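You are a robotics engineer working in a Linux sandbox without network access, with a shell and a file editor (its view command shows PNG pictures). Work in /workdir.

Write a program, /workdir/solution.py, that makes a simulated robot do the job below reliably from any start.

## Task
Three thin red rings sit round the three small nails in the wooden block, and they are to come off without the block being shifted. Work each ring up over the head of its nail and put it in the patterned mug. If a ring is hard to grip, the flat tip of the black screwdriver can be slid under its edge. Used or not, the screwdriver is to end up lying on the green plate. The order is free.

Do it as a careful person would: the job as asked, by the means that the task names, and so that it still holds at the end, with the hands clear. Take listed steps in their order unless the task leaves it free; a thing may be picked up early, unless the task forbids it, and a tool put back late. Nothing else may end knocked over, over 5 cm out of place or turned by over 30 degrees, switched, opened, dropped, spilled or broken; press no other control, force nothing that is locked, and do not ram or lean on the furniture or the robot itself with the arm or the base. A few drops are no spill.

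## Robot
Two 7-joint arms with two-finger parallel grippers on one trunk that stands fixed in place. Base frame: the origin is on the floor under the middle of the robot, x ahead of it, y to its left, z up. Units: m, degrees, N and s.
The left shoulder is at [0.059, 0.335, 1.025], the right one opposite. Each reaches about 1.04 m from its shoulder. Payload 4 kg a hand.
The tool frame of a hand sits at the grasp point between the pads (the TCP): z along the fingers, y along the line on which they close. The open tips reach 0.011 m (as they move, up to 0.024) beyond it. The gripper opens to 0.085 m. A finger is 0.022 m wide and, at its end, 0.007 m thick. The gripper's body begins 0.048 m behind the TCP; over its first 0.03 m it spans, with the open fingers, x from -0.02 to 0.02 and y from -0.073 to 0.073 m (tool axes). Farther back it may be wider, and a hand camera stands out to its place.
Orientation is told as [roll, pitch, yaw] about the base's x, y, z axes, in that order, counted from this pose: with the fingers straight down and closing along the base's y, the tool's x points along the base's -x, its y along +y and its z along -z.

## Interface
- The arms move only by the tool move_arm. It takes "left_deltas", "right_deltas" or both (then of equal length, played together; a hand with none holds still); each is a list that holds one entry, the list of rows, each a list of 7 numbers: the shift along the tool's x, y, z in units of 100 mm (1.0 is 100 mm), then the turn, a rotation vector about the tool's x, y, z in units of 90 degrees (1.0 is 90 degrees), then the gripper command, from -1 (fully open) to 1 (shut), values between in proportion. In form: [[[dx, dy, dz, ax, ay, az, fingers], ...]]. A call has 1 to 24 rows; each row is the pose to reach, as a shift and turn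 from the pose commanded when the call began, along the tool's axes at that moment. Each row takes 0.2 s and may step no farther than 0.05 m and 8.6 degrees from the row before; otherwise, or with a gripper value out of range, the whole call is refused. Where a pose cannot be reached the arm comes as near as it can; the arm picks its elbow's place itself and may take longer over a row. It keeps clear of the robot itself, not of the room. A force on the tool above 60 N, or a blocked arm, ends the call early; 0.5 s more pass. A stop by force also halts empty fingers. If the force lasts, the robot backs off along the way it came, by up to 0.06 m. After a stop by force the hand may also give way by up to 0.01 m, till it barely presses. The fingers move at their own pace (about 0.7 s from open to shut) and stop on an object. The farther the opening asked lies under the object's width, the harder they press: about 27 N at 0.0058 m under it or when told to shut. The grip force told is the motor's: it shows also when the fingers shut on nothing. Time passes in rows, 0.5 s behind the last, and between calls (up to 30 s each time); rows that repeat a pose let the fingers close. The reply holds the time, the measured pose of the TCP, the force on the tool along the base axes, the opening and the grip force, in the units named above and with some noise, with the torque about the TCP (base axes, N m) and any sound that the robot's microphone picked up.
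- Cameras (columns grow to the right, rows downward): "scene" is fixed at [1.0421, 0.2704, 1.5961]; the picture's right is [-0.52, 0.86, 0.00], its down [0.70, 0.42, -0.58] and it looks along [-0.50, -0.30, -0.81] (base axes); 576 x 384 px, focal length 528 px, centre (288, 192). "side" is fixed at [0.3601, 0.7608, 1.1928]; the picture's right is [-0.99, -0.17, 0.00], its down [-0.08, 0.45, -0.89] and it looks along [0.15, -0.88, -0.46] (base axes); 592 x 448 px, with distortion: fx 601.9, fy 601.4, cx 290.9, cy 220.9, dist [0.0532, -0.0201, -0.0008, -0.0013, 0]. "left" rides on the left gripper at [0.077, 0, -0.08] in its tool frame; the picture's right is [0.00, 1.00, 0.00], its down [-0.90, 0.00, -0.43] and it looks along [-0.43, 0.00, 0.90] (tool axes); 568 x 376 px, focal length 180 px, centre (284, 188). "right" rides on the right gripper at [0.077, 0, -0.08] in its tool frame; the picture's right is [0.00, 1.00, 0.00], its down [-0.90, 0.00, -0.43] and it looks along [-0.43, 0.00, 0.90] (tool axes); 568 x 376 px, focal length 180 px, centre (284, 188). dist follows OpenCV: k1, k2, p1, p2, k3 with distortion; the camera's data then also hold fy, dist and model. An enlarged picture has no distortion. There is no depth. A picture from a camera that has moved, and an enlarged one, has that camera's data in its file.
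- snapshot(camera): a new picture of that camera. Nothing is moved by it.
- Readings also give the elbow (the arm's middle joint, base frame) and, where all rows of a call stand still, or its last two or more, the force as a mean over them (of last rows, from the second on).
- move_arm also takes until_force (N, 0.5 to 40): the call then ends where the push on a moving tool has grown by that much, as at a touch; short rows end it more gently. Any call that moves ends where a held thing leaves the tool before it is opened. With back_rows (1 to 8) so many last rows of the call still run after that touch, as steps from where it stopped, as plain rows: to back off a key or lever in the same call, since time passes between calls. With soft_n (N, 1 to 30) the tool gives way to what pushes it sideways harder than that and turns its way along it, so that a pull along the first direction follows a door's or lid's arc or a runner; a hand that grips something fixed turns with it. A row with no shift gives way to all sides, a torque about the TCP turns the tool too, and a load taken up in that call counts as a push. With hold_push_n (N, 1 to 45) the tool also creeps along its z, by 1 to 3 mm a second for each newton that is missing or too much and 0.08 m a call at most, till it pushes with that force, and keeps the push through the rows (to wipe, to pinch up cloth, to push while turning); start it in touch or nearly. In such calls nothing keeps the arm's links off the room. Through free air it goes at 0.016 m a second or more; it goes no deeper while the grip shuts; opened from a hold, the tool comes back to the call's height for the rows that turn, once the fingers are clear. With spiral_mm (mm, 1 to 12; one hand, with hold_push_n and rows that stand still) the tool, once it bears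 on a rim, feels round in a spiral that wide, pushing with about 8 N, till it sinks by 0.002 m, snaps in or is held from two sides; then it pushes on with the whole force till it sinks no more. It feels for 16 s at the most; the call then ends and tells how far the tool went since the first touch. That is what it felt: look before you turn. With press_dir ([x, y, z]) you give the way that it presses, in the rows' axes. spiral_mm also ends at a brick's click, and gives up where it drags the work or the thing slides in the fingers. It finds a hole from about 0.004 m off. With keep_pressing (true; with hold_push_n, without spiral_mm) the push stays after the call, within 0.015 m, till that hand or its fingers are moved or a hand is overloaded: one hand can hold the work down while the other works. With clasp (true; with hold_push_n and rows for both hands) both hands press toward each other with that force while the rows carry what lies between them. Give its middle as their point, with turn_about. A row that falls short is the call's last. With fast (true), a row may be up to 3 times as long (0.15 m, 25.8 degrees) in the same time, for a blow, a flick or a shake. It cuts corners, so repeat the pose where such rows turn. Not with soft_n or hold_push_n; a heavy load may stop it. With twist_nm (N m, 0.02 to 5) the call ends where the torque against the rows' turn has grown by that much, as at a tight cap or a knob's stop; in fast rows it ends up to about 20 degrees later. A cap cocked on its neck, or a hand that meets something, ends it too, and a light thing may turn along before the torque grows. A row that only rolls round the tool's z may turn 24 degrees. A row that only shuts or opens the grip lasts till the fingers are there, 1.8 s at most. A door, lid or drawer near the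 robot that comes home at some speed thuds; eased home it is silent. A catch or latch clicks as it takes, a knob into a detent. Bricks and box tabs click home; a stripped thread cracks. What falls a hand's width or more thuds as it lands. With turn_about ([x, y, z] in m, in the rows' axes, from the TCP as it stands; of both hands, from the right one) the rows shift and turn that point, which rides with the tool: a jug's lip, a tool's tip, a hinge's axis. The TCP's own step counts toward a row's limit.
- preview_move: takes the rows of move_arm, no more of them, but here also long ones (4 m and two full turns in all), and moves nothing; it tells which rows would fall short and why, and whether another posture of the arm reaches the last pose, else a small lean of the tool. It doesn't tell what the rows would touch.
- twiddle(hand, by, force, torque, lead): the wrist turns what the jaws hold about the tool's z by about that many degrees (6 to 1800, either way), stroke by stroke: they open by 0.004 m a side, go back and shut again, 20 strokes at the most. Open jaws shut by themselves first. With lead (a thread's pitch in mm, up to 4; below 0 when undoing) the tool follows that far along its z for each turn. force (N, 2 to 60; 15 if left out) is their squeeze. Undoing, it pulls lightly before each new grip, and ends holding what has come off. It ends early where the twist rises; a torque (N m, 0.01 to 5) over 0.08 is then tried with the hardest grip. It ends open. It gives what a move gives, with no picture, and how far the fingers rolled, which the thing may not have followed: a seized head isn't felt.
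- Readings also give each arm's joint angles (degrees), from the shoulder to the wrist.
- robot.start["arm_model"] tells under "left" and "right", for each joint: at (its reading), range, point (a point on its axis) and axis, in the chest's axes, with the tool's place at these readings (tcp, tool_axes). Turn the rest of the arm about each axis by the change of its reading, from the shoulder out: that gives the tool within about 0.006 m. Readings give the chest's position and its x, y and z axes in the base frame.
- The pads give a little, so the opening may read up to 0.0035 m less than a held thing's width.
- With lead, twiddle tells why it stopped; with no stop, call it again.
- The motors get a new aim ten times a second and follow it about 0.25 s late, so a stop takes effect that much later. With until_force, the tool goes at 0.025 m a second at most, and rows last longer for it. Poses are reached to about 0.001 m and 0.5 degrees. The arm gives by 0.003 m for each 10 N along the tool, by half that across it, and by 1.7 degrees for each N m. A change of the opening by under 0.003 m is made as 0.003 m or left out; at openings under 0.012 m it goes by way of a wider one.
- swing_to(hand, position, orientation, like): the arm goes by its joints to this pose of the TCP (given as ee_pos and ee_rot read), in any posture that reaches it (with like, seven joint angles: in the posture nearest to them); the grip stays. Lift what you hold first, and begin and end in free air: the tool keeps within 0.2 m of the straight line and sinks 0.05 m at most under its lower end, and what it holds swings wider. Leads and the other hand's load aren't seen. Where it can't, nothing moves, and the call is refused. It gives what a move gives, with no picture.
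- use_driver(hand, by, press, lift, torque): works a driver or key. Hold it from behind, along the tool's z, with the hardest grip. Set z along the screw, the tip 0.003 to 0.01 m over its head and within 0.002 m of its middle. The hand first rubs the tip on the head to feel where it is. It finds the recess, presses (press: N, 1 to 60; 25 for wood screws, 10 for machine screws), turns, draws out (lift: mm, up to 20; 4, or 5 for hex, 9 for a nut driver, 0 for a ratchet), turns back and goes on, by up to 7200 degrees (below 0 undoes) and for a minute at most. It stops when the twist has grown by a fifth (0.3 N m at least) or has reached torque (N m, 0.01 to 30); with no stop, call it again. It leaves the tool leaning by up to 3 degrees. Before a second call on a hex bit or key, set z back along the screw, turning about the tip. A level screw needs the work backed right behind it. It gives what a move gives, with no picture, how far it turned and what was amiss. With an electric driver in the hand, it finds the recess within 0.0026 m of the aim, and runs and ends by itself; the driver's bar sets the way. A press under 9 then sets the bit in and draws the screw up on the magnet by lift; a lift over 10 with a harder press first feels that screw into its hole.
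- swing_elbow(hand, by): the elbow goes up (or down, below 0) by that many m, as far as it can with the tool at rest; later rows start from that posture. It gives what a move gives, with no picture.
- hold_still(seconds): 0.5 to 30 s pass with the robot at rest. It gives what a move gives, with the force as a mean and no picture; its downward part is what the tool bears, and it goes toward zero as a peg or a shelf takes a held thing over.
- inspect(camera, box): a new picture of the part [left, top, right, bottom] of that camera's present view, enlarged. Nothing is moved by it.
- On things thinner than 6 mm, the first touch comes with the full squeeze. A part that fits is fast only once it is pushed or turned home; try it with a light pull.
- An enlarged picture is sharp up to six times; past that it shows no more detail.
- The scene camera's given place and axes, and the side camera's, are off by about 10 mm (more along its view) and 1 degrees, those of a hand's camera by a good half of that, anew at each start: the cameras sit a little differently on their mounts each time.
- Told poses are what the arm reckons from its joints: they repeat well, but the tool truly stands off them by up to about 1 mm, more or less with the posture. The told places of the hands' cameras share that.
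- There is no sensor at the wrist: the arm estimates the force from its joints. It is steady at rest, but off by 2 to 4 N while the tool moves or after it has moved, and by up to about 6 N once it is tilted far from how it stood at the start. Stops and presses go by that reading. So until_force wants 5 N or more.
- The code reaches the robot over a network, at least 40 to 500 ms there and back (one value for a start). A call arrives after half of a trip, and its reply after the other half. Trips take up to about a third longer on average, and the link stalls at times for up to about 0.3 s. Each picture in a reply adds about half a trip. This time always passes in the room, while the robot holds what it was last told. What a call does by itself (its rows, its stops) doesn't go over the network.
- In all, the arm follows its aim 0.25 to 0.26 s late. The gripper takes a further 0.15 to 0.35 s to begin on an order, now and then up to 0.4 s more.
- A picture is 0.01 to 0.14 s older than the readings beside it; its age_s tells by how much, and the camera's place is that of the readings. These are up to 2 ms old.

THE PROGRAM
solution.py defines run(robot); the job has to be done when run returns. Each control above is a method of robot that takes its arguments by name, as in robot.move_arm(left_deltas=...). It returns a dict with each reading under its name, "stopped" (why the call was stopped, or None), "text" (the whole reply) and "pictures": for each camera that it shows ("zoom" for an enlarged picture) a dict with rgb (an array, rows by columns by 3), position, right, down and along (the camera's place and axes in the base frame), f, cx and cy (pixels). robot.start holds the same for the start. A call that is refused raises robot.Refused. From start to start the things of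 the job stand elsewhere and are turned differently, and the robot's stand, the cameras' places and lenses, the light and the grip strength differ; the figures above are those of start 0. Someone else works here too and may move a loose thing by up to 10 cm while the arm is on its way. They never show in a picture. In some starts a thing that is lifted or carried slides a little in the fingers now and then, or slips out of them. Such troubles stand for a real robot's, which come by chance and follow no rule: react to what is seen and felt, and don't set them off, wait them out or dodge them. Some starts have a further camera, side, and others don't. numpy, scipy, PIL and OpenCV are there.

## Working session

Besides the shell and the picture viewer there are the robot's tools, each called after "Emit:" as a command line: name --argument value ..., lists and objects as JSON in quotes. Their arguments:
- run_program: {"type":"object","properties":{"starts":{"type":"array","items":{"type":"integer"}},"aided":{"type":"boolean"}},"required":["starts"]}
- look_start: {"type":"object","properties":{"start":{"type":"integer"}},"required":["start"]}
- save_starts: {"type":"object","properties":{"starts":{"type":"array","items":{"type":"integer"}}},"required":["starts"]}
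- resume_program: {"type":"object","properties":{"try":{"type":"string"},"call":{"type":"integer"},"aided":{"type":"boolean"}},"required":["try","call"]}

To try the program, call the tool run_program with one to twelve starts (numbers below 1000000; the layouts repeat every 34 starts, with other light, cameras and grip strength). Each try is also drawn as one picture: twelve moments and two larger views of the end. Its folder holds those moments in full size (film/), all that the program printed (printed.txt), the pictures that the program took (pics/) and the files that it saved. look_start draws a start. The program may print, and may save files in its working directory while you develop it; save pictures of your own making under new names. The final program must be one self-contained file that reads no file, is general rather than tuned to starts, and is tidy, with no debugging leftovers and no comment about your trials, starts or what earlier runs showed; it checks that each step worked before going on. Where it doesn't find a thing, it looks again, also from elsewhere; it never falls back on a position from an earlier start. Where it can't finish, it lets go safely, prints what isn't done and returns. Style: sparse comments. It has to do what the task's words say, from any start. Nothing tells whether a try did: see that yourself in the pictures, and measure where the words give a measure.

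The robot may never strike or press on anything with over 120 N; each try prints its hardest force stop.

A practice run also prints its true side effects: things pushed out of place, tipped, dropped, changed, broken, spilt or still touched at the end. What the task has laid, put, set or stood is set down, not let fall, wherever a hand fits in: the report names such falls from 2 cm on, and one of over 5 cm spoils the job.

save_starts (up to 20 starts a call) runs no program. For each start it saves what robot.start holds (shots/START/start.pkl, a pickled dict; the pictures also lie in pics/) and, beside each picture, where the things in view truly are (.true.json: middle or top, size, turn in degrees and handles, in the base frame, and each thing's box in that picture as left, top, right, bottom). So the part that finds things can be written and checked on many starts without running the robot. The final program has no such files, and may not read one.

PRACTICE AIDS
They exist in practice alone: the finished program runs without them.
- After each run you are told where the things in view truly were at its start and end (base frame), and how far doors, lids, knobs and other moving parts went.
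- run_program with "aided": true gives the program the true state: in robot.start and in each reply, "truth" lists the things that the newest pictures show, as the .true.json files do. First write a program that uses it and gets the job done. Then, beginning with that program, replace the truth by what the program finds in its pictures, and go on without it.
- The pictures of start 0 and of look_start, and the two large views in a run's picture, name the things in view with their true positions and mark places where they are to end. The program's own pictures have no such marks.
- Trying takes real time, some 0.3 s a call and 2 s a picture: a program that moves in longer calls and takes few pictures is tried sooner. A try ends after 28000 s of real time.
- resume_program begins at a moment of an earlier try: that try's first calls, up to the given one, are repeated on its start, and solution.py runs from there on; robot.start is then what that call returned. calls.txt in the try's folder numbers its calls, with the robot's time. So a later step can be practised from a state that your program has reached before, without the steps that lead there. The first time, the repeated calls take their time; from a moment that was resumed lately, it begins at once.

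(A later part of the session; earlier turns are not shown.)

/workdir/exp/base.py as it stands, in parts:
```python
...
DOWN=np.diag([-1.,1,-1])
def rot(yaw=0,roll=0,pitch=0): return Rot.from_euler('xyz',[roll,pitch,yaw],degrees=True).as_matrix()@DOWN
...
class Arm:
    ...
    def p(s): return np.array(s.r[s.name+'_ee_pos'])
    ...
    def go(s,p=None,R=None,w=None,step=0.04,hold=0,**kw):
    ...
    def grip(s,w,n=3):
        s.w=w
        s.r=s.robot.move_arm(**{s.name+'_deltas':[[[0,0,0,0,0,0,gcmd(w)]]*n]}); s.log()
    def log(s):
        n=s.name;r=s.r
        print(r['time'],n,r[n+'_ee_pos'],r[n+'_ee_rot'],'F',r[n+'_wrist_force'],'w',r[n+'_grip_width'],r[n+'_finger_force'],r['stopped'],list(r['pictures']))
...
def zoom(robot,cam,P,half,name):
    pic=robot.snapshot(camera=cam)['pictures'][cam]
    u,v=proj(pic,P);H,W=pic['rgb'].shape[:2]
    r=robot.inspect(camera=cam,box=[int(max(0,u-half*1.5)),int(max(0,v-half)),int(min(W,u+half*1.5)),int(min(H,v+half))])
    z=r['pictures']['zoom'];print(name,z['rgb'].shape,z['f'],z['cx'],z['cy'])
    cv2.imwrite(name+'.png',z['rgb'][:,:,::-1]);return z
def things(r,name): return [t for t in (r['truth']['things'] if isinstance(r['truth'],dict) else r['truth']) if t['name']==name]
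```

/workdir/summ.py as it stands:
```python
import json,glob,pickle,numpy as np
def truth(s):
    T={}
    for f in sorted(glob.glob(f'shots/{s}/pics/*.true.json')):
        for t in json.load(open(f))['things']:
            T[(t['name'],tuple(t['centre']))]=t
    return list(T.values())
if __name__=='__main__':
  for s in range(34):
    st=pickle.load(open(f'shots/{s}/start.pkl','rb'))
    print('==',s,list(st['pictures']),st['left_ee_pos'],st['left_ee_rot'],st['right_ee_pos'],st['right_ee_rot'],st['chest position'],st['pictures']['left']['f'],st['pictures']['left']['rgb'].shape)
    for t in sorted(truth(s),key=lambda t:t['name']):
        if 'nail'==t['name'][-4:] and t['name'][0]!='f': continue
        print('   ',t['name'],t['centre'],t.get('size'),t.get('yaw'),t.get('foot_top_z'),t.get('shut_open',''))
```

```bash
cd /workdir; ls runs/003_start0 runs/003_start0/*/ | head -80; head -c 5000 runs/003_start0/printed.txt; cat runs/003_start0/calls.txt | head -20
cat > tile.py <<'E'
import sys,cv2,numpy as np,os
out=sys.argv[1]; n=int(sys.argv[2]); fs=sys.argv[3:]
ims=[]
for f in fs:
    im=cv2.imread(f); s=min(568/im.shape[1],400/im.shape[0]); im=cv2.resize(im,None,fx=s,fy=s,interpolation=cv2.INTER_AREA if s<1 else cv2.INTER_CUBIC)
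    c=np.zeros((400,568,3),np.uint8); c[:im.shape[0],:im.shape[1]]=im[:400,:568]
    cv2.putText(c,os.path.basename(f),(5,18),0,0.55,(0,255,255),1); ims.append(c)
while len(ims)%n: ims.append(ims[0]*0)
cv2.imwrite(out,np.vstack([np.hstack(ims[i:i+n]) for i in range(0,len(ims),n)]))
E
python3 tile.py v/a.png 3 runs/003_start0/z_*.png
```

```text
runs/003_start0:
calls.txt
film
film.png
pics
printed.txt
solution.py
z_mug.png
z_mug_b.png
z_mug_c.png
z_ring_a.png
z_ring_b.png
z_ring_c.png
z_ring_d.png
z_ring_e.png
z_sd.png
z_side_b.png
z_side_d.png
z_side_mug.png
z_side_ring.png

runs/003_start0/film/:
00_0s.png
01_0s.png
02_7s.png
03_7s.png
04_13s.png
05_13s.png
06_23s.png
07_23s.png
08_28s.png
09_28s.png
10_29s.png
11_29s.png

runs/003_start0/pics/:
000_left.json
000_left.png
000_right.json
000_right.png
000_scene.json
000_scene.png
000_side.json
000_side.png
002_left.json
002_left.png
003_zoom.json
003_zoom.png
004_left.json
004_left.png
005_zoom.json
005_zoom.png
006_left.json
006_left.png
007_zoom.json
007_zoom.png
008_side.json
008_side.png
009_zoom.json
009_zoom.png
011_left.json
011_left.png
012_zoom.json
012_zoom.png
015_side.json
015_side.png
016_zoom.json
016_zoom.png
020_left.json
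020_left.png
021_zoom.json
021_zoom.png
024_left.json
024_left.png
025_zoom.json
025_zoom.png
026_side.json
026_side.png
027_zoom.json
027_zoom.png
[{'name': 'hose washer', 'centre': [0.516, 0.134, 0.749], 'size': [0.025, 0.025, 0.004], 'yaw': -135.0, 'tilt': 0, 'foot_top_z': [0.747, 0.75]}, {'name': 'mug', 'centre': [0.578, 0.236, 0.698], 'size': [0.098, 0.066, 0.081], 'yaw': -143.0, 'tilt': 0, 'foot_top_z': [0.658, 0.739], 'handles': [[0.542, 0.209, 0.705]]}, {'name': 'hose washer', 'centre': [0.573, 0.078, 0.749], 'size': [0.025, 0.025, 0.004], 'yaw': -135.0, 'tilt': 0, 'foot_top_z': [0.747, 0.75]}, {'name': 'hose washer', 'centre': [0.629, 0.021, 0.749], 'size': [0.025, 0.025, 0.004], 'yaw': -90.0, 'tilt': 0, 'foot_top_z': [0.747, 0.7
2.6 left [0.5167, 0.1352, 0.8494] [-0.2, 0.0, 0.3] F [0.2, 0.9, -0.9] w 0.0338 0.0 None []
time: 2.6
left_ee_pos: [0.5167, 0.1352, 0.8494]
left_ee_rot: [-0.2, 0.0, 0.3]
left_wrist_force: [0.2, 0.9, -0.9]
left_torque: [-0.17, 0.08, -0.04]
left_grip_width: 0.0338
left_finger_force: 0.0
left_joint angles: [10.2, 39.2, -20.4, 92.0, 16.1, 51.7, 143.3]
left_elbow: [0.321, 0.2891, 1.3522]
right_ee_pos: [0.528, -0.127, 1.0197]
right_ee_rot: [0.1, 0.0, 0.0]
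right_wrist_force: [-0.4, 0.1, 0.1]
right_torque: [0.02, -0.03, 0.07]
right_grip_width: 0.0853
right_finger_force: 0.0
right_joint angles: [2.3, 33.7, -38.2, 72.1, 20.2, 80.7, 141.1]
right_elbow: [0.29, -0.3269, 1.377]
left joints allow a turn about the tool's z of: [70.0, -360.0]
chest position: [-0.0, 0.0001, 1.0247]
chest axes: [[1.0, 0.0, 0.0], [0.0, 1.0, 0.0], [0.0, 0.0, 1.0]]
z_ring_a (376, 568, 3) 969.3 286.7 236.3
z_mug (376, 568, 3) 565.4 20.8 59.5
z_sd (376, 568, 3) 377.0 438.6 309.2
z_side_ring (450, 592, 3) 3966.6 551.7 -269.6
4.5 left [0.515, 0.1335, 0.7793] [-0.1, 0.1, 0.3] F [-0.8, 1.8, 0.0] w 0.0338 0.0 None []
z_ring_b (376, 568, 3) 753.9 286.1 58.5
6.6 left [0.5161, 0.1341, 0.7706] [-0.1, 0.0, 0.3] F [-0.7, -1.1, 1.7] w 0.0338 0.6 stopped in row 7 (left hand): the force on the tool changed by as much as was asked; the commanded pose now lies on the row's line, as far along as the tool got []
time: 6.6
left_ee_pos: [0.5161, 0.1341, 0.7706]
left_ee_rot: [-0.1, 0.0, 0.3]
left_wrist_force: [-0.7, -1.1, 1.7]
left_torque: [0.12, -0.17, 0.17]
left_grip_width: 0.0338
left_finger_force: 0.6
left_joint angles: [12.5, 46.5, -16.8, 95.3, 18.5, 41.0, 141.3]
left_elbow: [0.358, 0.27, 1.316]
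right_ee_pos: [0.528, -0.127, 1.0197]
right_ee_rot: [0.1, 0.0, 0.0]
right_wrist_force: [-0.1, -0.1, -0.2]
right_torque: [0.01, -0.1, -0.08]
right_grip_width: 0.0853
right_finger_force: 0.1
right_joint angles: [2.3, 33.7, -38.2, 72.1, 20.2, 80.7, 141.1]
right_elbow: [0.29, -0.3269, 1.377]
left joints allow a turn about the tool's z of: [70.0, -360.0]
chest position: [-0.0, 0.0001, 1.0247]
chest axes: [[1.0, 0.0, 0.0], [0.0, 1.0, 0.0], [0.0, 0.0, 1.0]]
stopped in row 7 (left hand): the force on the tool changed by as much as was asked; the commanded pose now lies on the row's line, as far along as the tool got
z_side_b (450, 592, 3) 1984.2 426.7 43.7
8.4 left [0.5159, 0.1327, 0.7719] [-0.2, 0.0, 0.3] F [-0.4, 0.8, 0.8] w 0.0338 0.0 None []
9.7 left [0.5159, 0.1327, 0.7718] [-0.2, 0.0, 0.3] F [-0.1, 0.6, 0.6] w 0.0281 0.1 None []
11.3 left [0.5159, 0.1327, 0.7719] [-0.2, 0.0, 0.3] F [-0.2, 0.5, 1.0] w 0.0248 4.0 None []
z_ring_c (376, 568, 3) 753.9 273.6 41.8
12.9 left [0.5158, 0.1332, 0.7833] [-0.2, 0.0, 0.3] F [0.0, -1.1, -0.8] w 0.0248 3.6 None []
z_ring_d (376, 568, 3) 753.9 281.9 37.6
z_side_d (450, 592, 3) 2974.9 487.7 -101.4
15.6 left [0.516, 0.133, 0.8136] [-0.2, 0.0, 0.3] F [-0.5, 1.3, -2.4] w 0.0248 4.0 None []
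z_ring_e (376, 568, 3) 753.9 281.9 37.6
[{'name': 'hose washer', 'centre': [0.516, 0.132, 0.791], 'size': [0.025, 0.025, 0.004], 'yaw': -137.0, 'tilt': 0, 'foot_top_z': [0.789, 0.792]}, {'name': 'hose washer', 'centre': [0.573, 0.078, 0.749], 'size': [0.025, 0.025, 0.004], 'yaw': -135.0, 'tilt': 0, 'foot_top_z': [0.747, 0.75]}, {'name': 'hose washer', 'centre': [0.629, 0.021, 0.749], 'size': [0.025, 0.025, 0.004], 'yaw': -90.0, 'tilt': 0, 'foot_top_z': [0.747, 0.75]}]
17.2 left [0.5899, 0.245, 0.8088] [-0.3, 0.2, 0.2] F [0.2, -1.2, 0.3] w 0.0248 3.9 None []
z_mug_b (376, 568, 3) 424.1 284.0 176.2
22.8 left [0.5908, 0.2447, 0.7384] [-0.2, 0.0, 0.3] F [-0.2, 0.2, 1.3] w 0.0248 4.2 None []
25.1 left [0.5924, 0.2448, 0.724] [-0.7, -0.6, 0.2] F [-1.9, 0.6, 0.0] w 0.0248 3.7 stopped in row 9 (left hand): the force on the tool changed by as much as was asked; the commanded pose now lies on the row's line, as far along as the tool got []
z_side_mug (450, 592, 3) 1498.7 598.8 -97.3
26.1 left [0.5928, 0.2436, 0.7299] [-0.7, -0.6, 0.2] F [0.4, 0.4, -1.7] w 0.0248 3.6 None []
27.3 left [0.5929, 0.2436, 0.73] [-0.7, -0.6, 0.2] F [0.9, 1.1, -1.9] w 0.0284 0.1 None []
28.4 left [0.5905, 0.245, 0.8093] [-0.6, -0.7, 0.2] F [0.7, 0.5, 0.8] w 0.0284 0.1 None []
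z_mug_c (376, 568, 3) 424.1 284.0 180.9
1 2.6 s move_arm
2 2.6 s snapshot
3 2.8 s inspect
4 2.9 s snapshot
5 3.0 s inspect
6 3.1 s snapshot
7 3.2 s inspect
8 3.4 s snapshot
9 3.5 s inspect
10 4.5 s move_arm
11 4.5 s snapshot
12 4.7 s inspect
13 6.6 s move_arm
14 6.7 s snapshot
15 6.8 s inspect
16 8.4 s move_arm
17 9.7 s move_arm
18 11.3 s move_arm
19 11.4 s snapshot
20 11.5 s inspect
```

View /workdir/v/a.png

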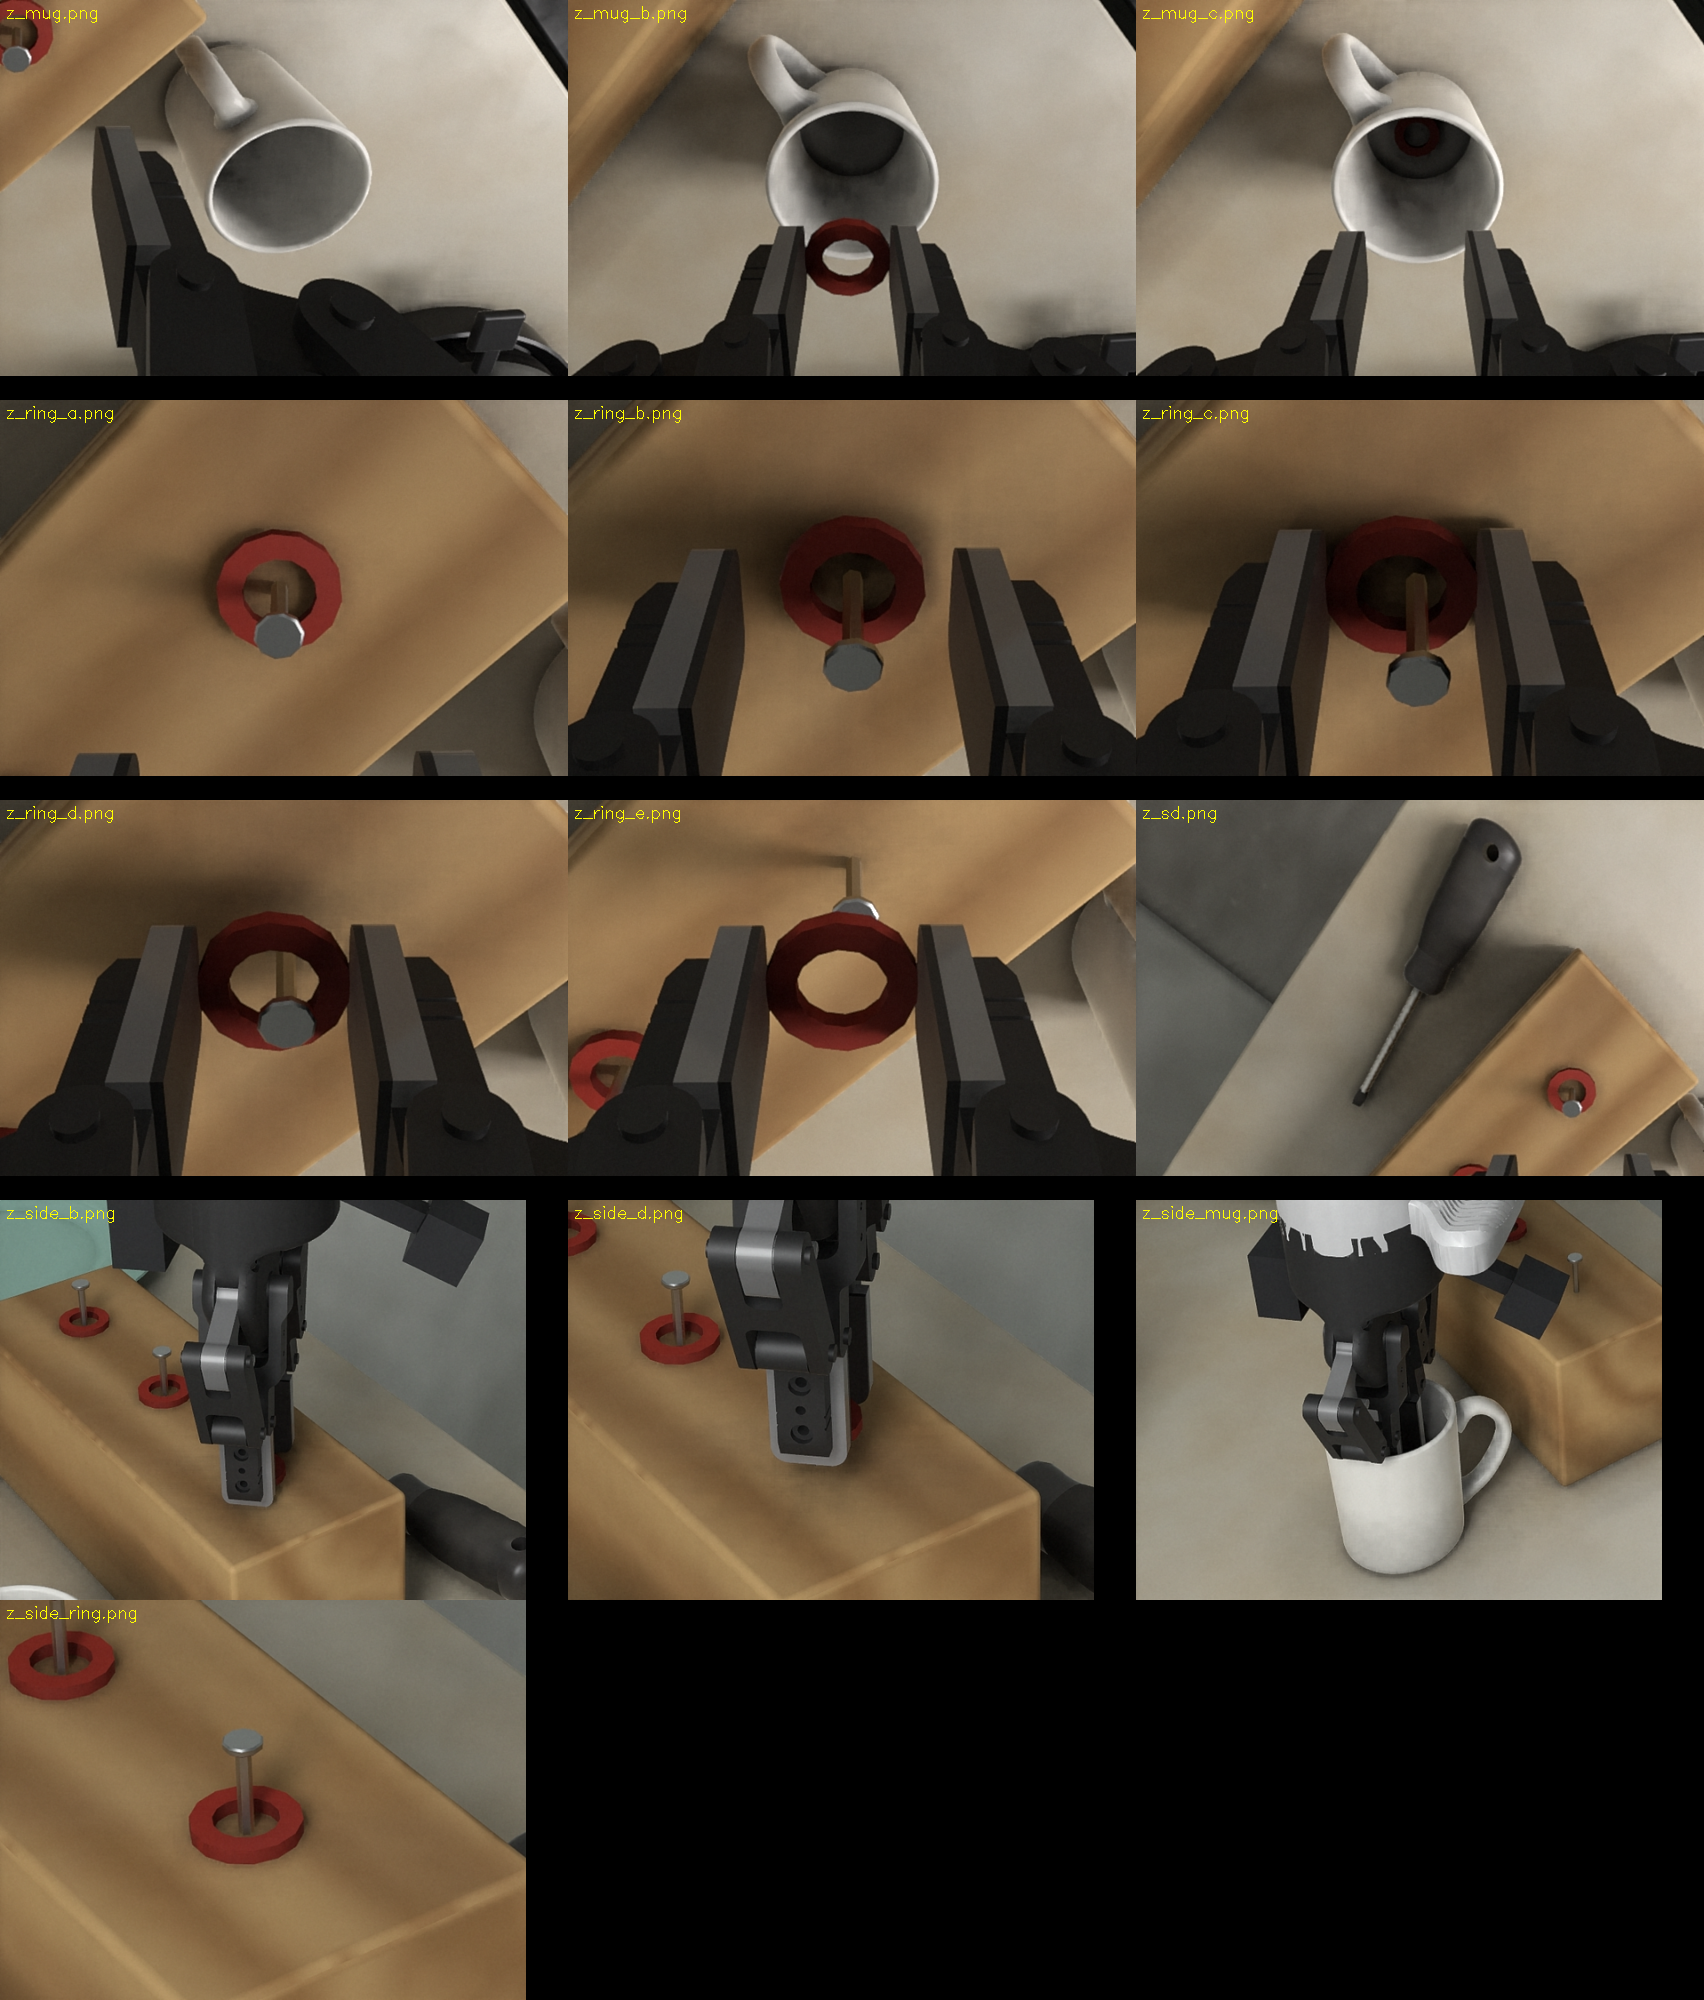

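Emit:
save_starts --starts '[34,35,36,37,38,39,40,41,42,43,44,45,46,47,48,49,50,51,52,53]'

```text
shots/34: start.pkl, pics/000_scene.true.json, pics/000_right.true.json, pics/000_left.true.json, pics/000_side.true.json
shots/35: start.pkl, pics/000_scene.true.json, pics/000_right.true.json, pics/000_left.true.json, pics/000_side.true.json
shots/36: start.pkl, pics/000_scene.true.json, pics/000_right.true.json, pics/000_left.true.json, pics/000_side.true.json
shots/37: start.pkl, pics/000_scene.true.json, pics/000_right.true.json, pics/000_left.true.json, pics/000_side.true.json
shots/38: start.pkl, pics/000_scene.true.json, pics/000_right.true.json, pics/000_left.true.json, pics/000_side.true.json
shots/39: start.pkl, pics/000_scene.true.json, pics/000_right.true.json, pics/000_left.true.json, pics/000_side.true.json
shots/40: start.pkl, pics/000_scene.true.json, pics/000_right.true.json, pics/000_left.true.json, pics/000_side.true.json
shots/41: start.pkl, pics/000_scene.true.json, pics/000_right.true.json, pics/000_left.true.json, pics/000_side.true.json
shots/42: start.pkl, pics/000_scene.true.json, pics/000_right.true.json, pics/000_left.true.json, pics/000_side.true.json
shots/43: start.pkl, pics/000_scene.true.json, pics/000_right.true.json, pics/000_left.true.json, pics/000_side.true.json
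shots/44: start.pkl, pics/000_scene.true.json, pics/000_right.true.json, pics/000_left.true.json, pics/000_side.true.json
shots/45: start.pkl, pics/000_scene.true.json, pics/000_right.true.json, pics/000_left.true.json, pics/000_side.true.json
shots/46: start.pkl, pics/000_scene.true.json, pics/000_right.true.json, pics/000_left.true.json, pics/000_side.true.json
shots/47: start.pkl, pics/000_scene.true.json, pics/000_right.true.json, pics/000_left.true.json, pics/000_side.true.json
shots/48: start.pkl, pics/000_scene.true.json, pics/000_right.true.json, pics/000_left.true.json, pics/000_side.true.json
shots/49: start.pkl, pics/000_scene.true.json, pics/000_right.true.json, pics/000_left.true.json, pics/000_side.true.json
shots/50: start.pkl, pics/000_scene.true.json, pics/000_right.true.json, pics/000_left.true.json, pics/000_side.true.json
shots/51: start.pkl, pics/000_scene.true.json, pics/000_right.true.json, pics/000_left.true.json, pics/000_side.true.json
shots/52: start.pkl, pics/000_scene.true.json, pics/000_right.true.json, pics/000_left.true.json, pics/000_side.true.json
shots/53: start.pkl, pics/000_scene.true.json, pics/000_right.true.json, pics/000_left.true.json, pics/000_side.true.json
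```

Emit:
save_starts --starts '[54,55,56,57,58,59,60,61,62,63,64,65,66,67,72,106,140,174,208,242]'

```text
shots/54: start.pkl, pics/000_scene.true.json, pics/000_right.true.json, pics/000_left.true.json, pics/000_side.true.json
shots/55: start.pkl, pics/000_scene.true.json, pics/000_right.true.json, pics/000_left.true.json, pics/000_side.true.json
shots/56: start.pkl, pics/000_scene.true.json, pics/000_right.true.json, pics/000_left.true.json, pics/000_side.true.json
shots/57: start.pkl, pics/000_scene.true.json, pics/000_right.true.json, pics/000_left.true.json, pics/000_side.true.json
shots/58: start.pkl, pics/000_scene.true.json, pics/000_right.true.json, pics/000_left.true.json, pics/000_side.true.json
shots/59: start.pkl, pics/000_scene.true.json, pics/000_right.true.json, pics/000_left.true.json, pics/000_side.true.json
shots/60: start.pkl, pics/000_scene.true.json, pics/000_right.true.json, pics/000_left.true.json, pics/000_side.true.json
shots/61: start.pkl, pics/000_scene.true.json, pics/000_right.true.json, pics/000_left.true.json, pics/000_side.true.json
shots/62: start.pkl, pics/000_scene.true.json, pics/000_right.true.json, pics/000_left.true.json, pics/000_side.true.json
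shots/63: start.pkl, pics/000_scene.true.json, pics/000_right.true.json, pics/000_left.true.json, pics/000_side.true.json
shots/64: start.pkl, pics/000_scene.true.json, pics/000_right.true.json, pics/000_left.true.json, pics/000_side.true.json
shots/65: start.pkl, pics/000_scene.true.json, pics/000_right.true.json, pics/000_left.true.json, pics/000_side.true.json
shots/66: start.pkl, pics/000_scene.true.json, pics/000_right.true.json, pics/000_left.true.json, pics/000_side.true.json
shots/67: start.pkl, pics/000_scene.true.json, pics/000_right.true.json, pics/000_left.true.json, pics/000_side.true.json
shots/72: start.pkl, pics/000_scene.true.json, pics/000_right.true.json, pics/000_left.true.json, pics/000_side.true.json
shots/106: start.pkl, pics/000_scene.true.json, pics/000_right.true.json, pics/000_left.true.json, pics/000_side.true.json
shots/140: start.pkl, pics/000_scene.true.json, pics/000_right.true.json, pics/000_left.true.json, pics/000_side.true.json
shots/174: start.pkl, pics/000_scene.true.json, pics/000_right.true.json, pics/000_left.true.json, pics/000_side.true.json
shots/208: start.pkl, pics/000_scene.true.json, pics/000_right.true.json, pics/000_left.true.json, pics/000_side.true.json
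shots/242: start.pkl, pics/000_scene.true.json, pics/000_right.true.json, pics/000_left.true.json, pics/000_side.true.json
```

```bash
cd /workdir; cat > summ3.py <<'E'
from summ import *
import os,sys
sys.path.insert(0,'exp')
from base import *
for s in sorted(int(a) for a in os.listdir('shots')):
    st=pickle.load(open(f'shots/{s}/start.pkl','rb'))
    T={t['name']:t for t in truth(s)}
    o=f"{s:3d} {len(st['pictures'])} {T['blocking with nails']['centre'][:2]} {T['mug']['centre'][:2]} "
    for h in ['left','right']:
        R=Rot.from_euler('xyz',st[h+'_ee_rot'],degrees=True).as_matrix()@DOWN;p=st['pictures'][h]
        o+=f" {np.round(R.T@(p['position']-st[h+'_ee_pos']),3)} {np.round(R.T@p['along'],2)} {p['f']} j7 {st[h+'_joint angles'][6]:.0f}"
    if s<12 or 33<s<46 or s>67: print(o,st['pictures']['left']['rgb'].shape[:2],st['pictures']['scene']['rgb'].shape[:2])
E
python3 summ3.py
```

```text
  0 4 [0.573, 0.078] [0.578, 0.236]  [ 0.076 -0.001 -0.08 ] [-0.43  0.    0.9 ] 180.5 j7 166 [ 0.077 -0.    -0.08 ] [-0.43  0.    0.9 ] 180.5 j7 141 (376, 568) (384, 576)
  1 4 [0.573, 0.007] [0.736, 0.08]  [ 0.077  0.    -0.08 ] [-0.43  0.    0.9 ] 180.5 j7 150 [ 0.077 -0.001 -0.08 ] [-0.43  0.    0.9 ] 180.5 j7 143 (376, 568) (384, 576)
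  2 4 [0.573, 0.078] [0.68, 0.139]  [ 0.078 -0.    -0.08 ] [-0.43 -0.    0.9 ] 180.5 j7 140 [ 0.077  0.001 -0.08 ] [-0.43  0.    0.9 ] 180.5 j7 144 (376, 568) (384, 576)
  3 4 [0.537, 0.043] [0.741, 0.104]  [ 0.077  0.    -0.08 ] [-0.43 -0.    0.9 ] 180.5 j7 145 [ 0.077  0.001 -0.08 ] [-0.43 -0.    0.9 ] 180.5 j7 141 (376, 568) (384, 576)
  4 4 [0.36, -0.35] [0.715, -0.492]  [ 0.076  0.    -0.08 ] [-0.43  0.    0.9 ] 180.5 j7 130 [ 0.076 -0.001 -0.08 ] [-0.43  0.    0.9 ] 180.5 j7 -141 (376, 568) (384, 576)
  5 4 [0.537, 0.043] [0.607, 0.186]  [ 0.077 -0.001 -0.08 ] [-0.43  0.    0.9 ] 180.5 j7 129 [ 0.077  0.    -0.08 ] [-0.43  0.    0.9 ] 180.5 j7 141 (376, 568) (384, 576)
  6 4 [0.573, 0.078] [0.538, 0.323]  [ 0.077  0.    -0.08 ] [-0.43 -0.    0.9 ] 180.5 j7 166 [ 0.077  0.    -0.08 ] [-0.43 -0.    0.9 ] 180.5 j7 141 (376, 568) (384, 576)
  7 4 [0.537, 0.043] [0.603, 0.203]  [ 0.076  0.    -0.08 ] [-0.43 -0.    0.9 ] 180.5 j7 150 [ 0.077 -0.    -0.08 ] [-0.43 -0.    0.9 ] 180.5 j7 142 (376, 568) (384, 576)
  8 4 [0.502, 0.078] [0.517, 0.217]  [ 0.076  0.001 -0.08 ] [-0.43 -0.    0.9 ] 180.5 j7 146 [ 0.076 -0.001 -0.08 ] [-0.43 -0.    0.9 ] 180.5 j7 140 (376, 568) (384, 576)
  9 4 [0.502, 0.078] [0.52, 0.228]  [ 0.077 -0.001 -0.08 ] [-0.43 -0.    0.9 ] 180.5 j7 162 [ 0.078 -0.    -0.08 ] [-0.43 -0.    0.9 ] 180.5 j7 144 (376, 568) (384, 576)
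 10 4 [0.537, 0.043] [0.507, 0.262]  [ 0.077  0.    -0.08 ] [-0.43  0.    0.9 ] 180.5 j7 161 [ 0.077  0.    -0.08 ] [-0.43  0.    0.9 ] 180.5 j7 143 (376, 568) (384, 576)
 11 4 [0.573, 0.078] [0.634, 0.208]  [ 0.076  0.001 -0.08 ] [-0.43  0.    0.9 ] 180.5 j7 136 [ 0.077 -0.001 -0.08 ] [-0.43  0.    0.9 ] 180.5 j7 141 (376, 568) (384, 576)
 34 4 [0.573, 0.078] [0.578, 0.236]  [ 0.077  0.001 -0.08 ] [-0.43 -0.    0.9 ] 180.5 j7 157 [ 0.076  0.    -0.08 ] [-0.43 -0.    0.9 ] 180.5 j7 144 (376, 568) (384, 576)
 35 4 [0.573, 0.007] [0.736, 0.08]  [ 0.077  0.001 -0.08 ] [-0.43  0.    0.9 ] 180.5 j7 148 [ 0.076  0.    -0.08 ] [-0.43  0.    0.9 ] 180.5 j7 146 (376, 568) (384, 576)
 36 4 [0.573, 0.078] [0.68, 0.139]  [ 0.077  0.001 -0.08 ] [-0.43 -0.    0.9 ] 180.5 j7 152 [ 0.076 -0.    -0.08 ] [-0.43  0.    0.9 ] 180.5 j7 147 (376, 568) (384, 576)
 37 4 [0.537, 0.043] [0.741, 0.104]  [ 0.077  0.    -0.08 ] [-0.43  0.    0.9 ] 180.5 j7 131 [ 0.077  0.    -0.08 ] [-0.43  0.    0.9 ] 180.5 j7 142 (376, 568) (384, 576)
 38 4 [0.36, -0.35] [0.715, -0.492]  [ 0.077  0.    -0.08 ] [-0.43 -0.    0.9 ] 180.5 j7 140 [ 0.076 -0.001 -0.08 ] [-0.43  0.    0.9 ] 180.5 j7 -136 (376, 568) (384, 576)
 39 4 [0.537, 0.043] [0.607, 0.186]  [ 0.078  0.    -0.08 ] [-0.43 -0.    0.9 ] 180.5 j7 149 [ 0.076  0.001 -0.08 ] [-0.43 -0.    0.9 ] 180.5 j7 140 (376, 568) (384, 576)
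 40 4 [0.573, 0.078] [0.538, 0.323]  [ 0.077  0.001 -0.08 ] [-0.43 -0.    0.9 ] 180.5 j7 142 [ 0.076  0.    -0.08 ] [-0.43 -0.    0.9 ] 180.5 j7 142 (376, 568) (384, 576)
 41 4 [0.537, 0.042] [0.603, 0.203]  [ 0.077 -0.    -0.08 ] [-0.43  0.    0.9 ] 180.5 j7 144 [ 0.077  0.001 -0.08 ] [-0.43  0.    0.9 ] 180.5 j7 141 (376, 568) (384, 576)
 42 4 [0.502, 0.078] [0.517, 0.217]  [ 0.077  0.    -0.08 ] [-0.43 -0.    0.9 ] 180.5 j7 142 [ 0.077 -0.001 -0.08 ] [-0.43 -0.    0.9 ] 180.5 j7 142 (376, 568) (384, 576)
 43 4 [0.502, 0.078] [0.52, 0.228]  [ 0.077 -0.    -0.08 ] [-0.43  0.    0.9 ] 180.5 j7 143 [ 0.077  0.001 -0.08 ] [-0.43  0.    0.9 ] 180.5 j7 141 (376, 568) (384, 576)
 44 4 [0.537, 0.043] [0.507, 0.262]  [ 0.077 -0.    -0.08 ] [-0.43  0.    0.9 ] 180.5 j7 145 [ 0.077  0.001 -0.08 ] [-0.43  0.    0.9 ] 180.5 j7 144 (376, 568) (384, 576)
 45 4 [0.573, 0.078] [0.634, 0.208]  [ 0.078  0.    -0.08 ] [-0.43  0.    0.9 ] 180.5 j7 147 [ 0.077  0.001 -0.08 ] [-0.43  0.    0.9 ] 180.5 j7 141 (376, 568) (384, 576)
 72 4 [0.36, -0.35] [0.715, -0.492]  [ 0.076 -0.    -0.08 ] [-0.43  0.    0.9 ] 180.5 j7 134 [ 0.077 -0.001 -0.08 ] [-0.43 -0.    0.9 ] 180.5 j7 -136 (376, 568) (384, 576)
106 4 [0.36, -0.35] [0.715, -0.492]  [ 0.077 -0.    -0.08 ] [-0.43  0.    0.9 ] 180.5 j7 135 [ 0.078 -0.    -0.08 ] [-0.43  0.    0.9 ] 180.5 j7 -139 (376, 568) (384, 576)
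140 4 [0.36, -0.35] [0.715, -0.492]  [ 0.077  0.    -0.08 ] [-0.43  0.    0.9 ] 180.5 j7 122 [ 0.076 -0.    -0.08 ] [-0.43  0.    0.9 ] 180.5 j7 -140 (376, 568) (384, 576)
174 4 [0.36, -0.35] [0.715, -0.492]  [ 0.076 -0.001 -0.08 ] [-0.43 -0.    0.9 ] 180.5 j7 148 [ 0.078 -0.    -0.08 ] [-0.43 -0.    0.9 ] 180.5 j7 -137 (376, 568) (384, 576)
208 4 [0.36, -0.35] [0.715, -0.492]  [ 0.077 -0.    -0.08 ] [-0.43 -0.    0.9 ] 180.5 j7 130 [ 0.077 -0.    -0.08 ] [-0.43 -0.    0.9 ] 180.5 j7 -144 (376, 568) (384, 576)
242 4 [0.36, -0.35] [0.715, -0.492]  [ 0.077 -0.    -0.08 ] [-0.43 -0.    0.9 ] 180.5 j7 136 [ 0.077  0.    -0.079] [-0.43 -0.    0.9 ] 180.5 j7 -142 (376, 568) (384, 576)
```

```bash
cd /workdir; cat > t1.py <<'E'
from summ import *
import os,sys
sys.path.insert(0,'exp')
from base import *
out=[]
for s in sorted(int(a) for a in os.listdir('shots')):
    st=pickle.load(open(f'shots/{s}/start.pkl','rb'))
    for cam in ['scene','left','right']:
        im=st['pictures'][cam]['rgb'].astype(np.float32); L=np.log(cv2.GaussianBlur(im,(0,0),0.7)+8)
        red=L[...,0]-2*L[...,1]+L[...,2]; rg=L[...,0]-L[...,1]
        T=json.load(open(f'shots/{s}/pics/000_{cam}.true.json'))['things']
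        for t in T:
            if t['name']=='hose washer' and 'box' in t:
                l,tp,r,b=t['box']
                if r-l<3 or b-tp<3: continue
                p=red[tp:b+1,l:r+1]; 
                out.append((s,cam,np.percentile(p,80),np.median(red[max(tp-4,0):b+5,max(0,l-4):r+5]),np.percentile(rg[tp:b+1,l:r+1],80),r-l))
for cam in ['scene','left','right']:
    a=np.array([o[2:] for o in out if o[1]==cam]); print(cam,len(a)); print(np.round(np.percentile(a,[0,2,10,50,90,100],axis=0),2))
print(sorted(out,key=lambda o:o[2])[:15])
E
python3 t1.py | sed 's/np.float32//g'
```

```text
scene 222
[[ 0.12 -0.21  0.36 10.  ]
 [ 0.17 -0.2   0.43 10.  ]
 [ 0.22 -0.17  0.62 11.  ]
 [ 0.38 -0.13  0.75 14.  ]
 [ 0.5  -0.09  0.83 15.  ]
 [ 0.63 -0.06  0.96 17.  ]]
left 221
[[ 0.1  -0.2   0.45 11.  ]
 [ 0.13 -0.18  0.5  11.  ]
 [ 0.17 -0.16  0.56 12.  ]
 [ 0.31 -0.13  0.69 14.  ]
 [ 0.44 -0.09  0.81 18.  ]
 [ 0.67 -0.06  0.95 28.  ]]
right 222
[[ 0.12 -0.18  0.36  6.  ]
 [ 0.14 -0.16  0.37 11.  ]
 [ 0.19 -0.13  0.42 12.  ]
 [ 0.27 -0.08  0.52 15.  ]
 [ 0.35 -0.04  0.64 19.  ]
 [ 0.58  0.    0.88 25.  ]]
[(6, 'left', (0.1004014), (-0.1607368), (0.48464918), 13), (29, 'left', (0.1100688), (-0.13627577), (0.47100973), 12), (53, 'left', (0.11054964), (-0.16982508), (0.4469462), 14), (55, 'right', (0.11510525), (-0.12021613), (0.44720146), 12), (37, 'scene', (0.12026663), (-0.17238092), (0.6675879), 10), (38, 'scene', (0.1245299), (-0.18159533), (0.5284826), 11), (56, 'left', (0.12894517), (-0.13010406), (0.55431414), 11), (37, 'left', (0.1315113), (-0.20088053), (0.61363745), 13), (46, 'right', (0.1328733), (-0.0920192), (0.5036222), 10), (53, 'left', (0.13384771), (-0.17274821), (0.49482417), 12), (45, 'left', (0.136642), (-0.15922844), (0.57408464), 13), (12, 'right', (0.13733096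), (-0.10783625), (0.5162589), 10), (67, 'scene', (0.13850556), (-0.21126842), (0.621442), 13), (55, 'right', (0.13962549), (-0.08478165), (0.3756647), 14), (12, 'right', (0.14173986), (-0.09065914), (0.4832745), 11)]
```

```bash
cd /workdir; cat > exp/e2.py <<'E'
def run(robot):
    L=Arm(robot,'left');Rr=Arm(robot,'right')
    mug=np.array([0.5905,0.2453,0.739])
    L.go(mug+[0,0,0.07],rot(0),0.025)
    L.go(mug+[0,0,0.035])
    L.go(mug+[0,0,-0.008],step=0.004,until_force=5)
    for w in (0.029,0.033,0.037,0.042): L.grip(w,2)
    L.grip(0.02)
    r=L.go(mug+[0,0,-0.03],step=0.002,until_force=5)
    L.go(mug+[0,0,0.2])
    L.go([0.42,0.32,1.0])
    pl=np.array([0.765,-0.185,0.72])
    d=np.array([-.707,.707,0])
    Rr.go(pl+[-0.03,0,0.1],rot(-135,0,0),0.0)
    for rad in (0,0.05,0.06,0.068,0.076,0.09,0.11):
        Rr.go(pl+d*rad-[0,0,0.008])
        print('rad',rad)
        Rr.go(pl+d*rad-[0,0,0.04],step=0.0015,until_force=5)
        Rr.go(pl+d*rad)
    sd=np.array([0.476,0.033,0.673]);a=np.radians(-37);u=np.array([np.cos(a),np.sin(a),0]);n=np.array([-u[1],u[0],0])
    Rr.go([0.6,-0.1,0.88],rot(-100),0.05)
    Rr.go(sd+[0,0,0.15]+n*0.05,rot(-127+180-180))
    Rr.go(sd+[0,0,0.15]-n*0.06)
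    z=zoom(robot,'right',sd,110,'z_sd'); pickle.dump(z,open('sd.pkl','wb'))
    g=sd-u*0.042
    Rr.go(g+[0,0,0.13],rot(-37),0.05)
    zoom(robot,'right',sd,130,'z_sd2')
    Rr.go(g+[0,0,0.13]-n*0.035,Rot.from_rotvec(u*np.radians(15)).as_matrix()@rot(-37),0.048)
    R=Rr.R
    Rr.go(g-R[:,2]*0.05,R)
    Rr.go(g-R[:,2]*0.016,R,step=0.003,until_force=5)
    Rr.grip(0.0,3)
    zoom(robot,'right',g,130,'z_sd3')
    r=Rr.go(Rr.p+[0,0,0.13],step=0.015)
    zoom(robot,'right',Rr.p,180,'z_sd4')
    zoom(robot,'side',Rr.p,100,'z_sd5')
    print(things(r,'flat screwdriver'))
    t=np.array([0.765,-0.185,0.69])-u*0.03
    Rr.go(t+[0,0,0.13],rot(-37),step=0.02)
    Rr.go(t+[0,0,0.035],step=0.02)
    zoom(robot,'right',Rr.p,180,'z_sd6')
    Rr.go(t+[0,0,-0.0],step=0.0015,until_force=5)
    zoom(robot,'side',t,60,'z_sd7')
    Rr.grip(0.045)
    Rr.go(Rr.p+[0,0,0.12])
    zoom(robot,'side',t,60,'z_sd8')
    zoom(robot,'right',t,180,'z_sd9')
E
cat exp/base.py exp/e2.py > solution.py
```

```text
(no output)
```

Emit:
run_program --starts '[0]' --aided true

```text
start 0: the program ran to its end; ended at 107 s after 65 calls; force stops 0; side effects: none; picture: runs/006_start0/film.png
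truly, at the start (base frame, m): hose washer middle [0.516, 0.134, 0.749], turned -135.0 degrees; mug middle [0.578, 0.236, 0.698], turned -143.0 degrees; hose washer middle [0.573, 0.078, 0.749], turned -135.0 degrees; hose washer middle [0.629, 0.021, 0.749], turned -90.0 degrees; flat screwdriver middle [0.476, 0.033, 0.673], turned -37.0 degrees; plate middle [0.765, -0.185, 0.669], turned 171.0 degrees; first nail middle [0.516, 0.134, 0.761], slid to 0.0 (shut 0.0, open 0.022); third nail middle [0.629, 0.021, 0.761], slid to 0.0 (shut 0.0, open 0.022); second nail middle [0.573, 0.078, 0.761], slid to 0.0 (shut 0.0, open 0.022); blocking with nails middle [0.573, 0.078, 0.702], turned -135.0 degrees; kettle lid middle [0.834, 0.416, 0.873], turned to -0.0 degrees (shut 0.0, open 82.0); kettle switch middle [0.724, 0.41, 0.696], turned to 0.0 degrees (shut 0.0, open 14.0)
truly, at the end (base frame, m): hose washer middle [0.516, 0.135, 0.749], turned -135.0 degrees; mug middle [0.578, 0.236, 0.698], turned -143.0 degrees; hose washer middle [0.572, 0.079, 0.749], turned -135.0 degrees; hose washer middle [0.628, 0.023, 0.749], turned -90.0 degrees; flat screwdriver middle [0.454, 0.05, 0.673], turned -35.0 degrees; plate middle [0.774, -0.136, 0.669], turned 172.0 degrees; third nail middle [0.629, 0.021, 0.761], slid to -0.0 (shut 0.0, open 0.022); second nail middle [0.573, 0.078, 0.761], slid to -0.0 (shut 0.0, open 0.022); first nail middle [0.516, 0.134, 0.761], slid to 0.0 (shut 0.0, open 0.022); blocking with nails middle [0.573, 0.078, 0.702], turned -135.0 degrees; kettle cord middle [1.009, 0.035, 0.787]; plywood board middle [0.799, 0.163, 0.649], turned -135.0 degrees; kettle switch middle [0.724, 0.41, 0.696], turned to 0.0 degrees (shut 0.0, open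 14.0); kettle lid middle [0.834, 0.416, 0.873], turned to -0.0 degrees (shut 0.0, open 82.0)
truly, parts that move: first nail slides from 0 (shut) to 22 (open) mm: 0 at the start, 0 to 0 on the way, 0 at the end; third nail slides from 0 (shut) to 22 (open) mm: 0 at the start, 0 to 0 on the way, -0 at the end; second nail slides from 0 (shut) to 22 (open) mm: 0 at the start, 0 to 0 on the way, -0 at the end; kettle lid turns from 0 (shut) to 82 (open) degrees: -0 at the start, -0 to -0 on the way, -0 at the end; kettle switch turns from 0 (shut) to 14 (open) degrees: 0 at the start, 0 to 0 on the way, 0 at the end; microwave time dial turns from 0 (shut) to 330 (open) degrees: -0 at the start, -0 to -0 on the way, -0 at the end
7.8 right [0.7008, -0.1215, 0.719] [0.0, 0.0, -135.0] F [-0.4, 0.8, -1.2] w 0.0 21.6 None []
68.7 right [0.6873, -0.1078, 0.7123] [0.0, 0.0, -135.0] F [-0.8, 0.6, 0.4] w 0.0 21.9 None []
rad 0.11
73.1 right [0.6874, -0.1068, 0.6888] [0.0, 0.0, -135.1] F [0.4, 0.7, 3.1] w 0.0 21.9 stopped in row 19 (right hand): the force on the tool changed by as much as was asked; the commanded pose now lies on the row's line, as far along as the tool got []
74.0 right [0.6874, -0.1073, 0.7196] [0.0, 0.0, -135.1] F [-0.7, 0.5, 0.6] w 0.0 22.2 None []
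75.6 right [0.5991, -0.1003, 0.8804] [0.2, 0.0, -99.7] F [-1.0, 3.0, -0.8] w 0.05 0.1 None []
77.4 right [0.5071, 0.0731, 0.8225] [0.2, -0.1, -127.4] F [0.5, 0.1, -0.4] w 0.05 0.1 None []
78.5 right [0.4402, -0.0145, 0.8243] [0.0, 0.2, -127.3] F [-0.9, 1.7, -0.5] w 0.05 0.2 None []
z_sd (376, 568, 3) 308.4 285.7 309.3
81.7 right [0.442, 0.0585, 0.8017] [-0.3, 0.2, -36.9] F [-0.9, 0.2, 0.1] w 0.05 0.1 None []
z_sd2 (376, 568, 3) 261.0 284.0 169.2
83.1 right [0.421, 0.0301, 0.8034] [15.1, -0.3, -37.0] F [-1.6, 0.3, -0.7] w 0.0472 0.0 None []
84.2 right [0.4341, 0.0485, 0.7212] [14.9, -0.2, -37.0] F [-1.6, 0.7, 0.7] w 0.0472 0.0 None []
87.2 right [0.4401, 0.0544, 0.6879] [14.9, -0.2, -37.0] F [-1.8, -0.5, 1.2] w 0.0472 0.1 None []
89.0 right [0.4405, 0.0546, 0.6886] [15.0, -0.3, -37.0] F [-1.7, 0.2, 0.9] w 0.0331 26.6 None []
z_sd3 (376, 568, 3) 261.0 284.0 128.7
91.4 right [0.4409, 0.0543, 0.819] [15.1, -0.3, -37.1] F [-2.1, -0.2, -1.0] w 0.0 22.1 stopped in row 9 (right hand): the held thing left the tool; the commanded pose is now the measured one []
z_sd4 (376, 568, 3) 189.8 282.9 178.3
z_sd5 (450, 592, 3) 1191.2 240.5 218.9
[{'name': 'flat screwdriver', 'centre': [0.454, 0.05, 0.673], 'size': [0.214, 0.034, 0.031], 'yaw': -35.0, 'tilt': 22, 'foot_top_z': [0.652, 0.694], 'handles': [[0.405, 0.085, 0.673]]}]
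96.2 right [0.7408, -0.1664, 0.8194] [0.2, 0.0, -36.7] F [-0.1, 0.4, 0.3] w 0.0 21.5 None []
98.0 right [0.7409, -0.1675, 0.7257] [0.0, -0.1, -37.2] F [-0.6, 0.8, 0.1] w 0.0 22.2 None []
z_sd6 (376, 568, 3) 189.8 282.9 178.3
103.5 right [0.741, -0.1669, 0.6906] [0.1, -0.1, -37.2] F [-0.1, 1.2, 1.0] w 0.0 22.0 None []
z_sd7 (450, 592, 3) 1995.9 697.4 234.7
105.7 right [0.741, -0.1668, 0.6901] [0.1, -0.1, -37.2] F [-0.3, 0.9, 1.3] w 0.0457 0.1 None []
106.9 right [0.7415, -0.167, 0.8095] [0.1, -0.1, -37.2] F [-0.5, 1.4, -1.4] w 0.0457 0.1 None []
z_sd8 (450, 592, 3) 1995.9 697.4 234.7
z_sd9 (376, 568, 3) 189.8 284.0 197.7
```

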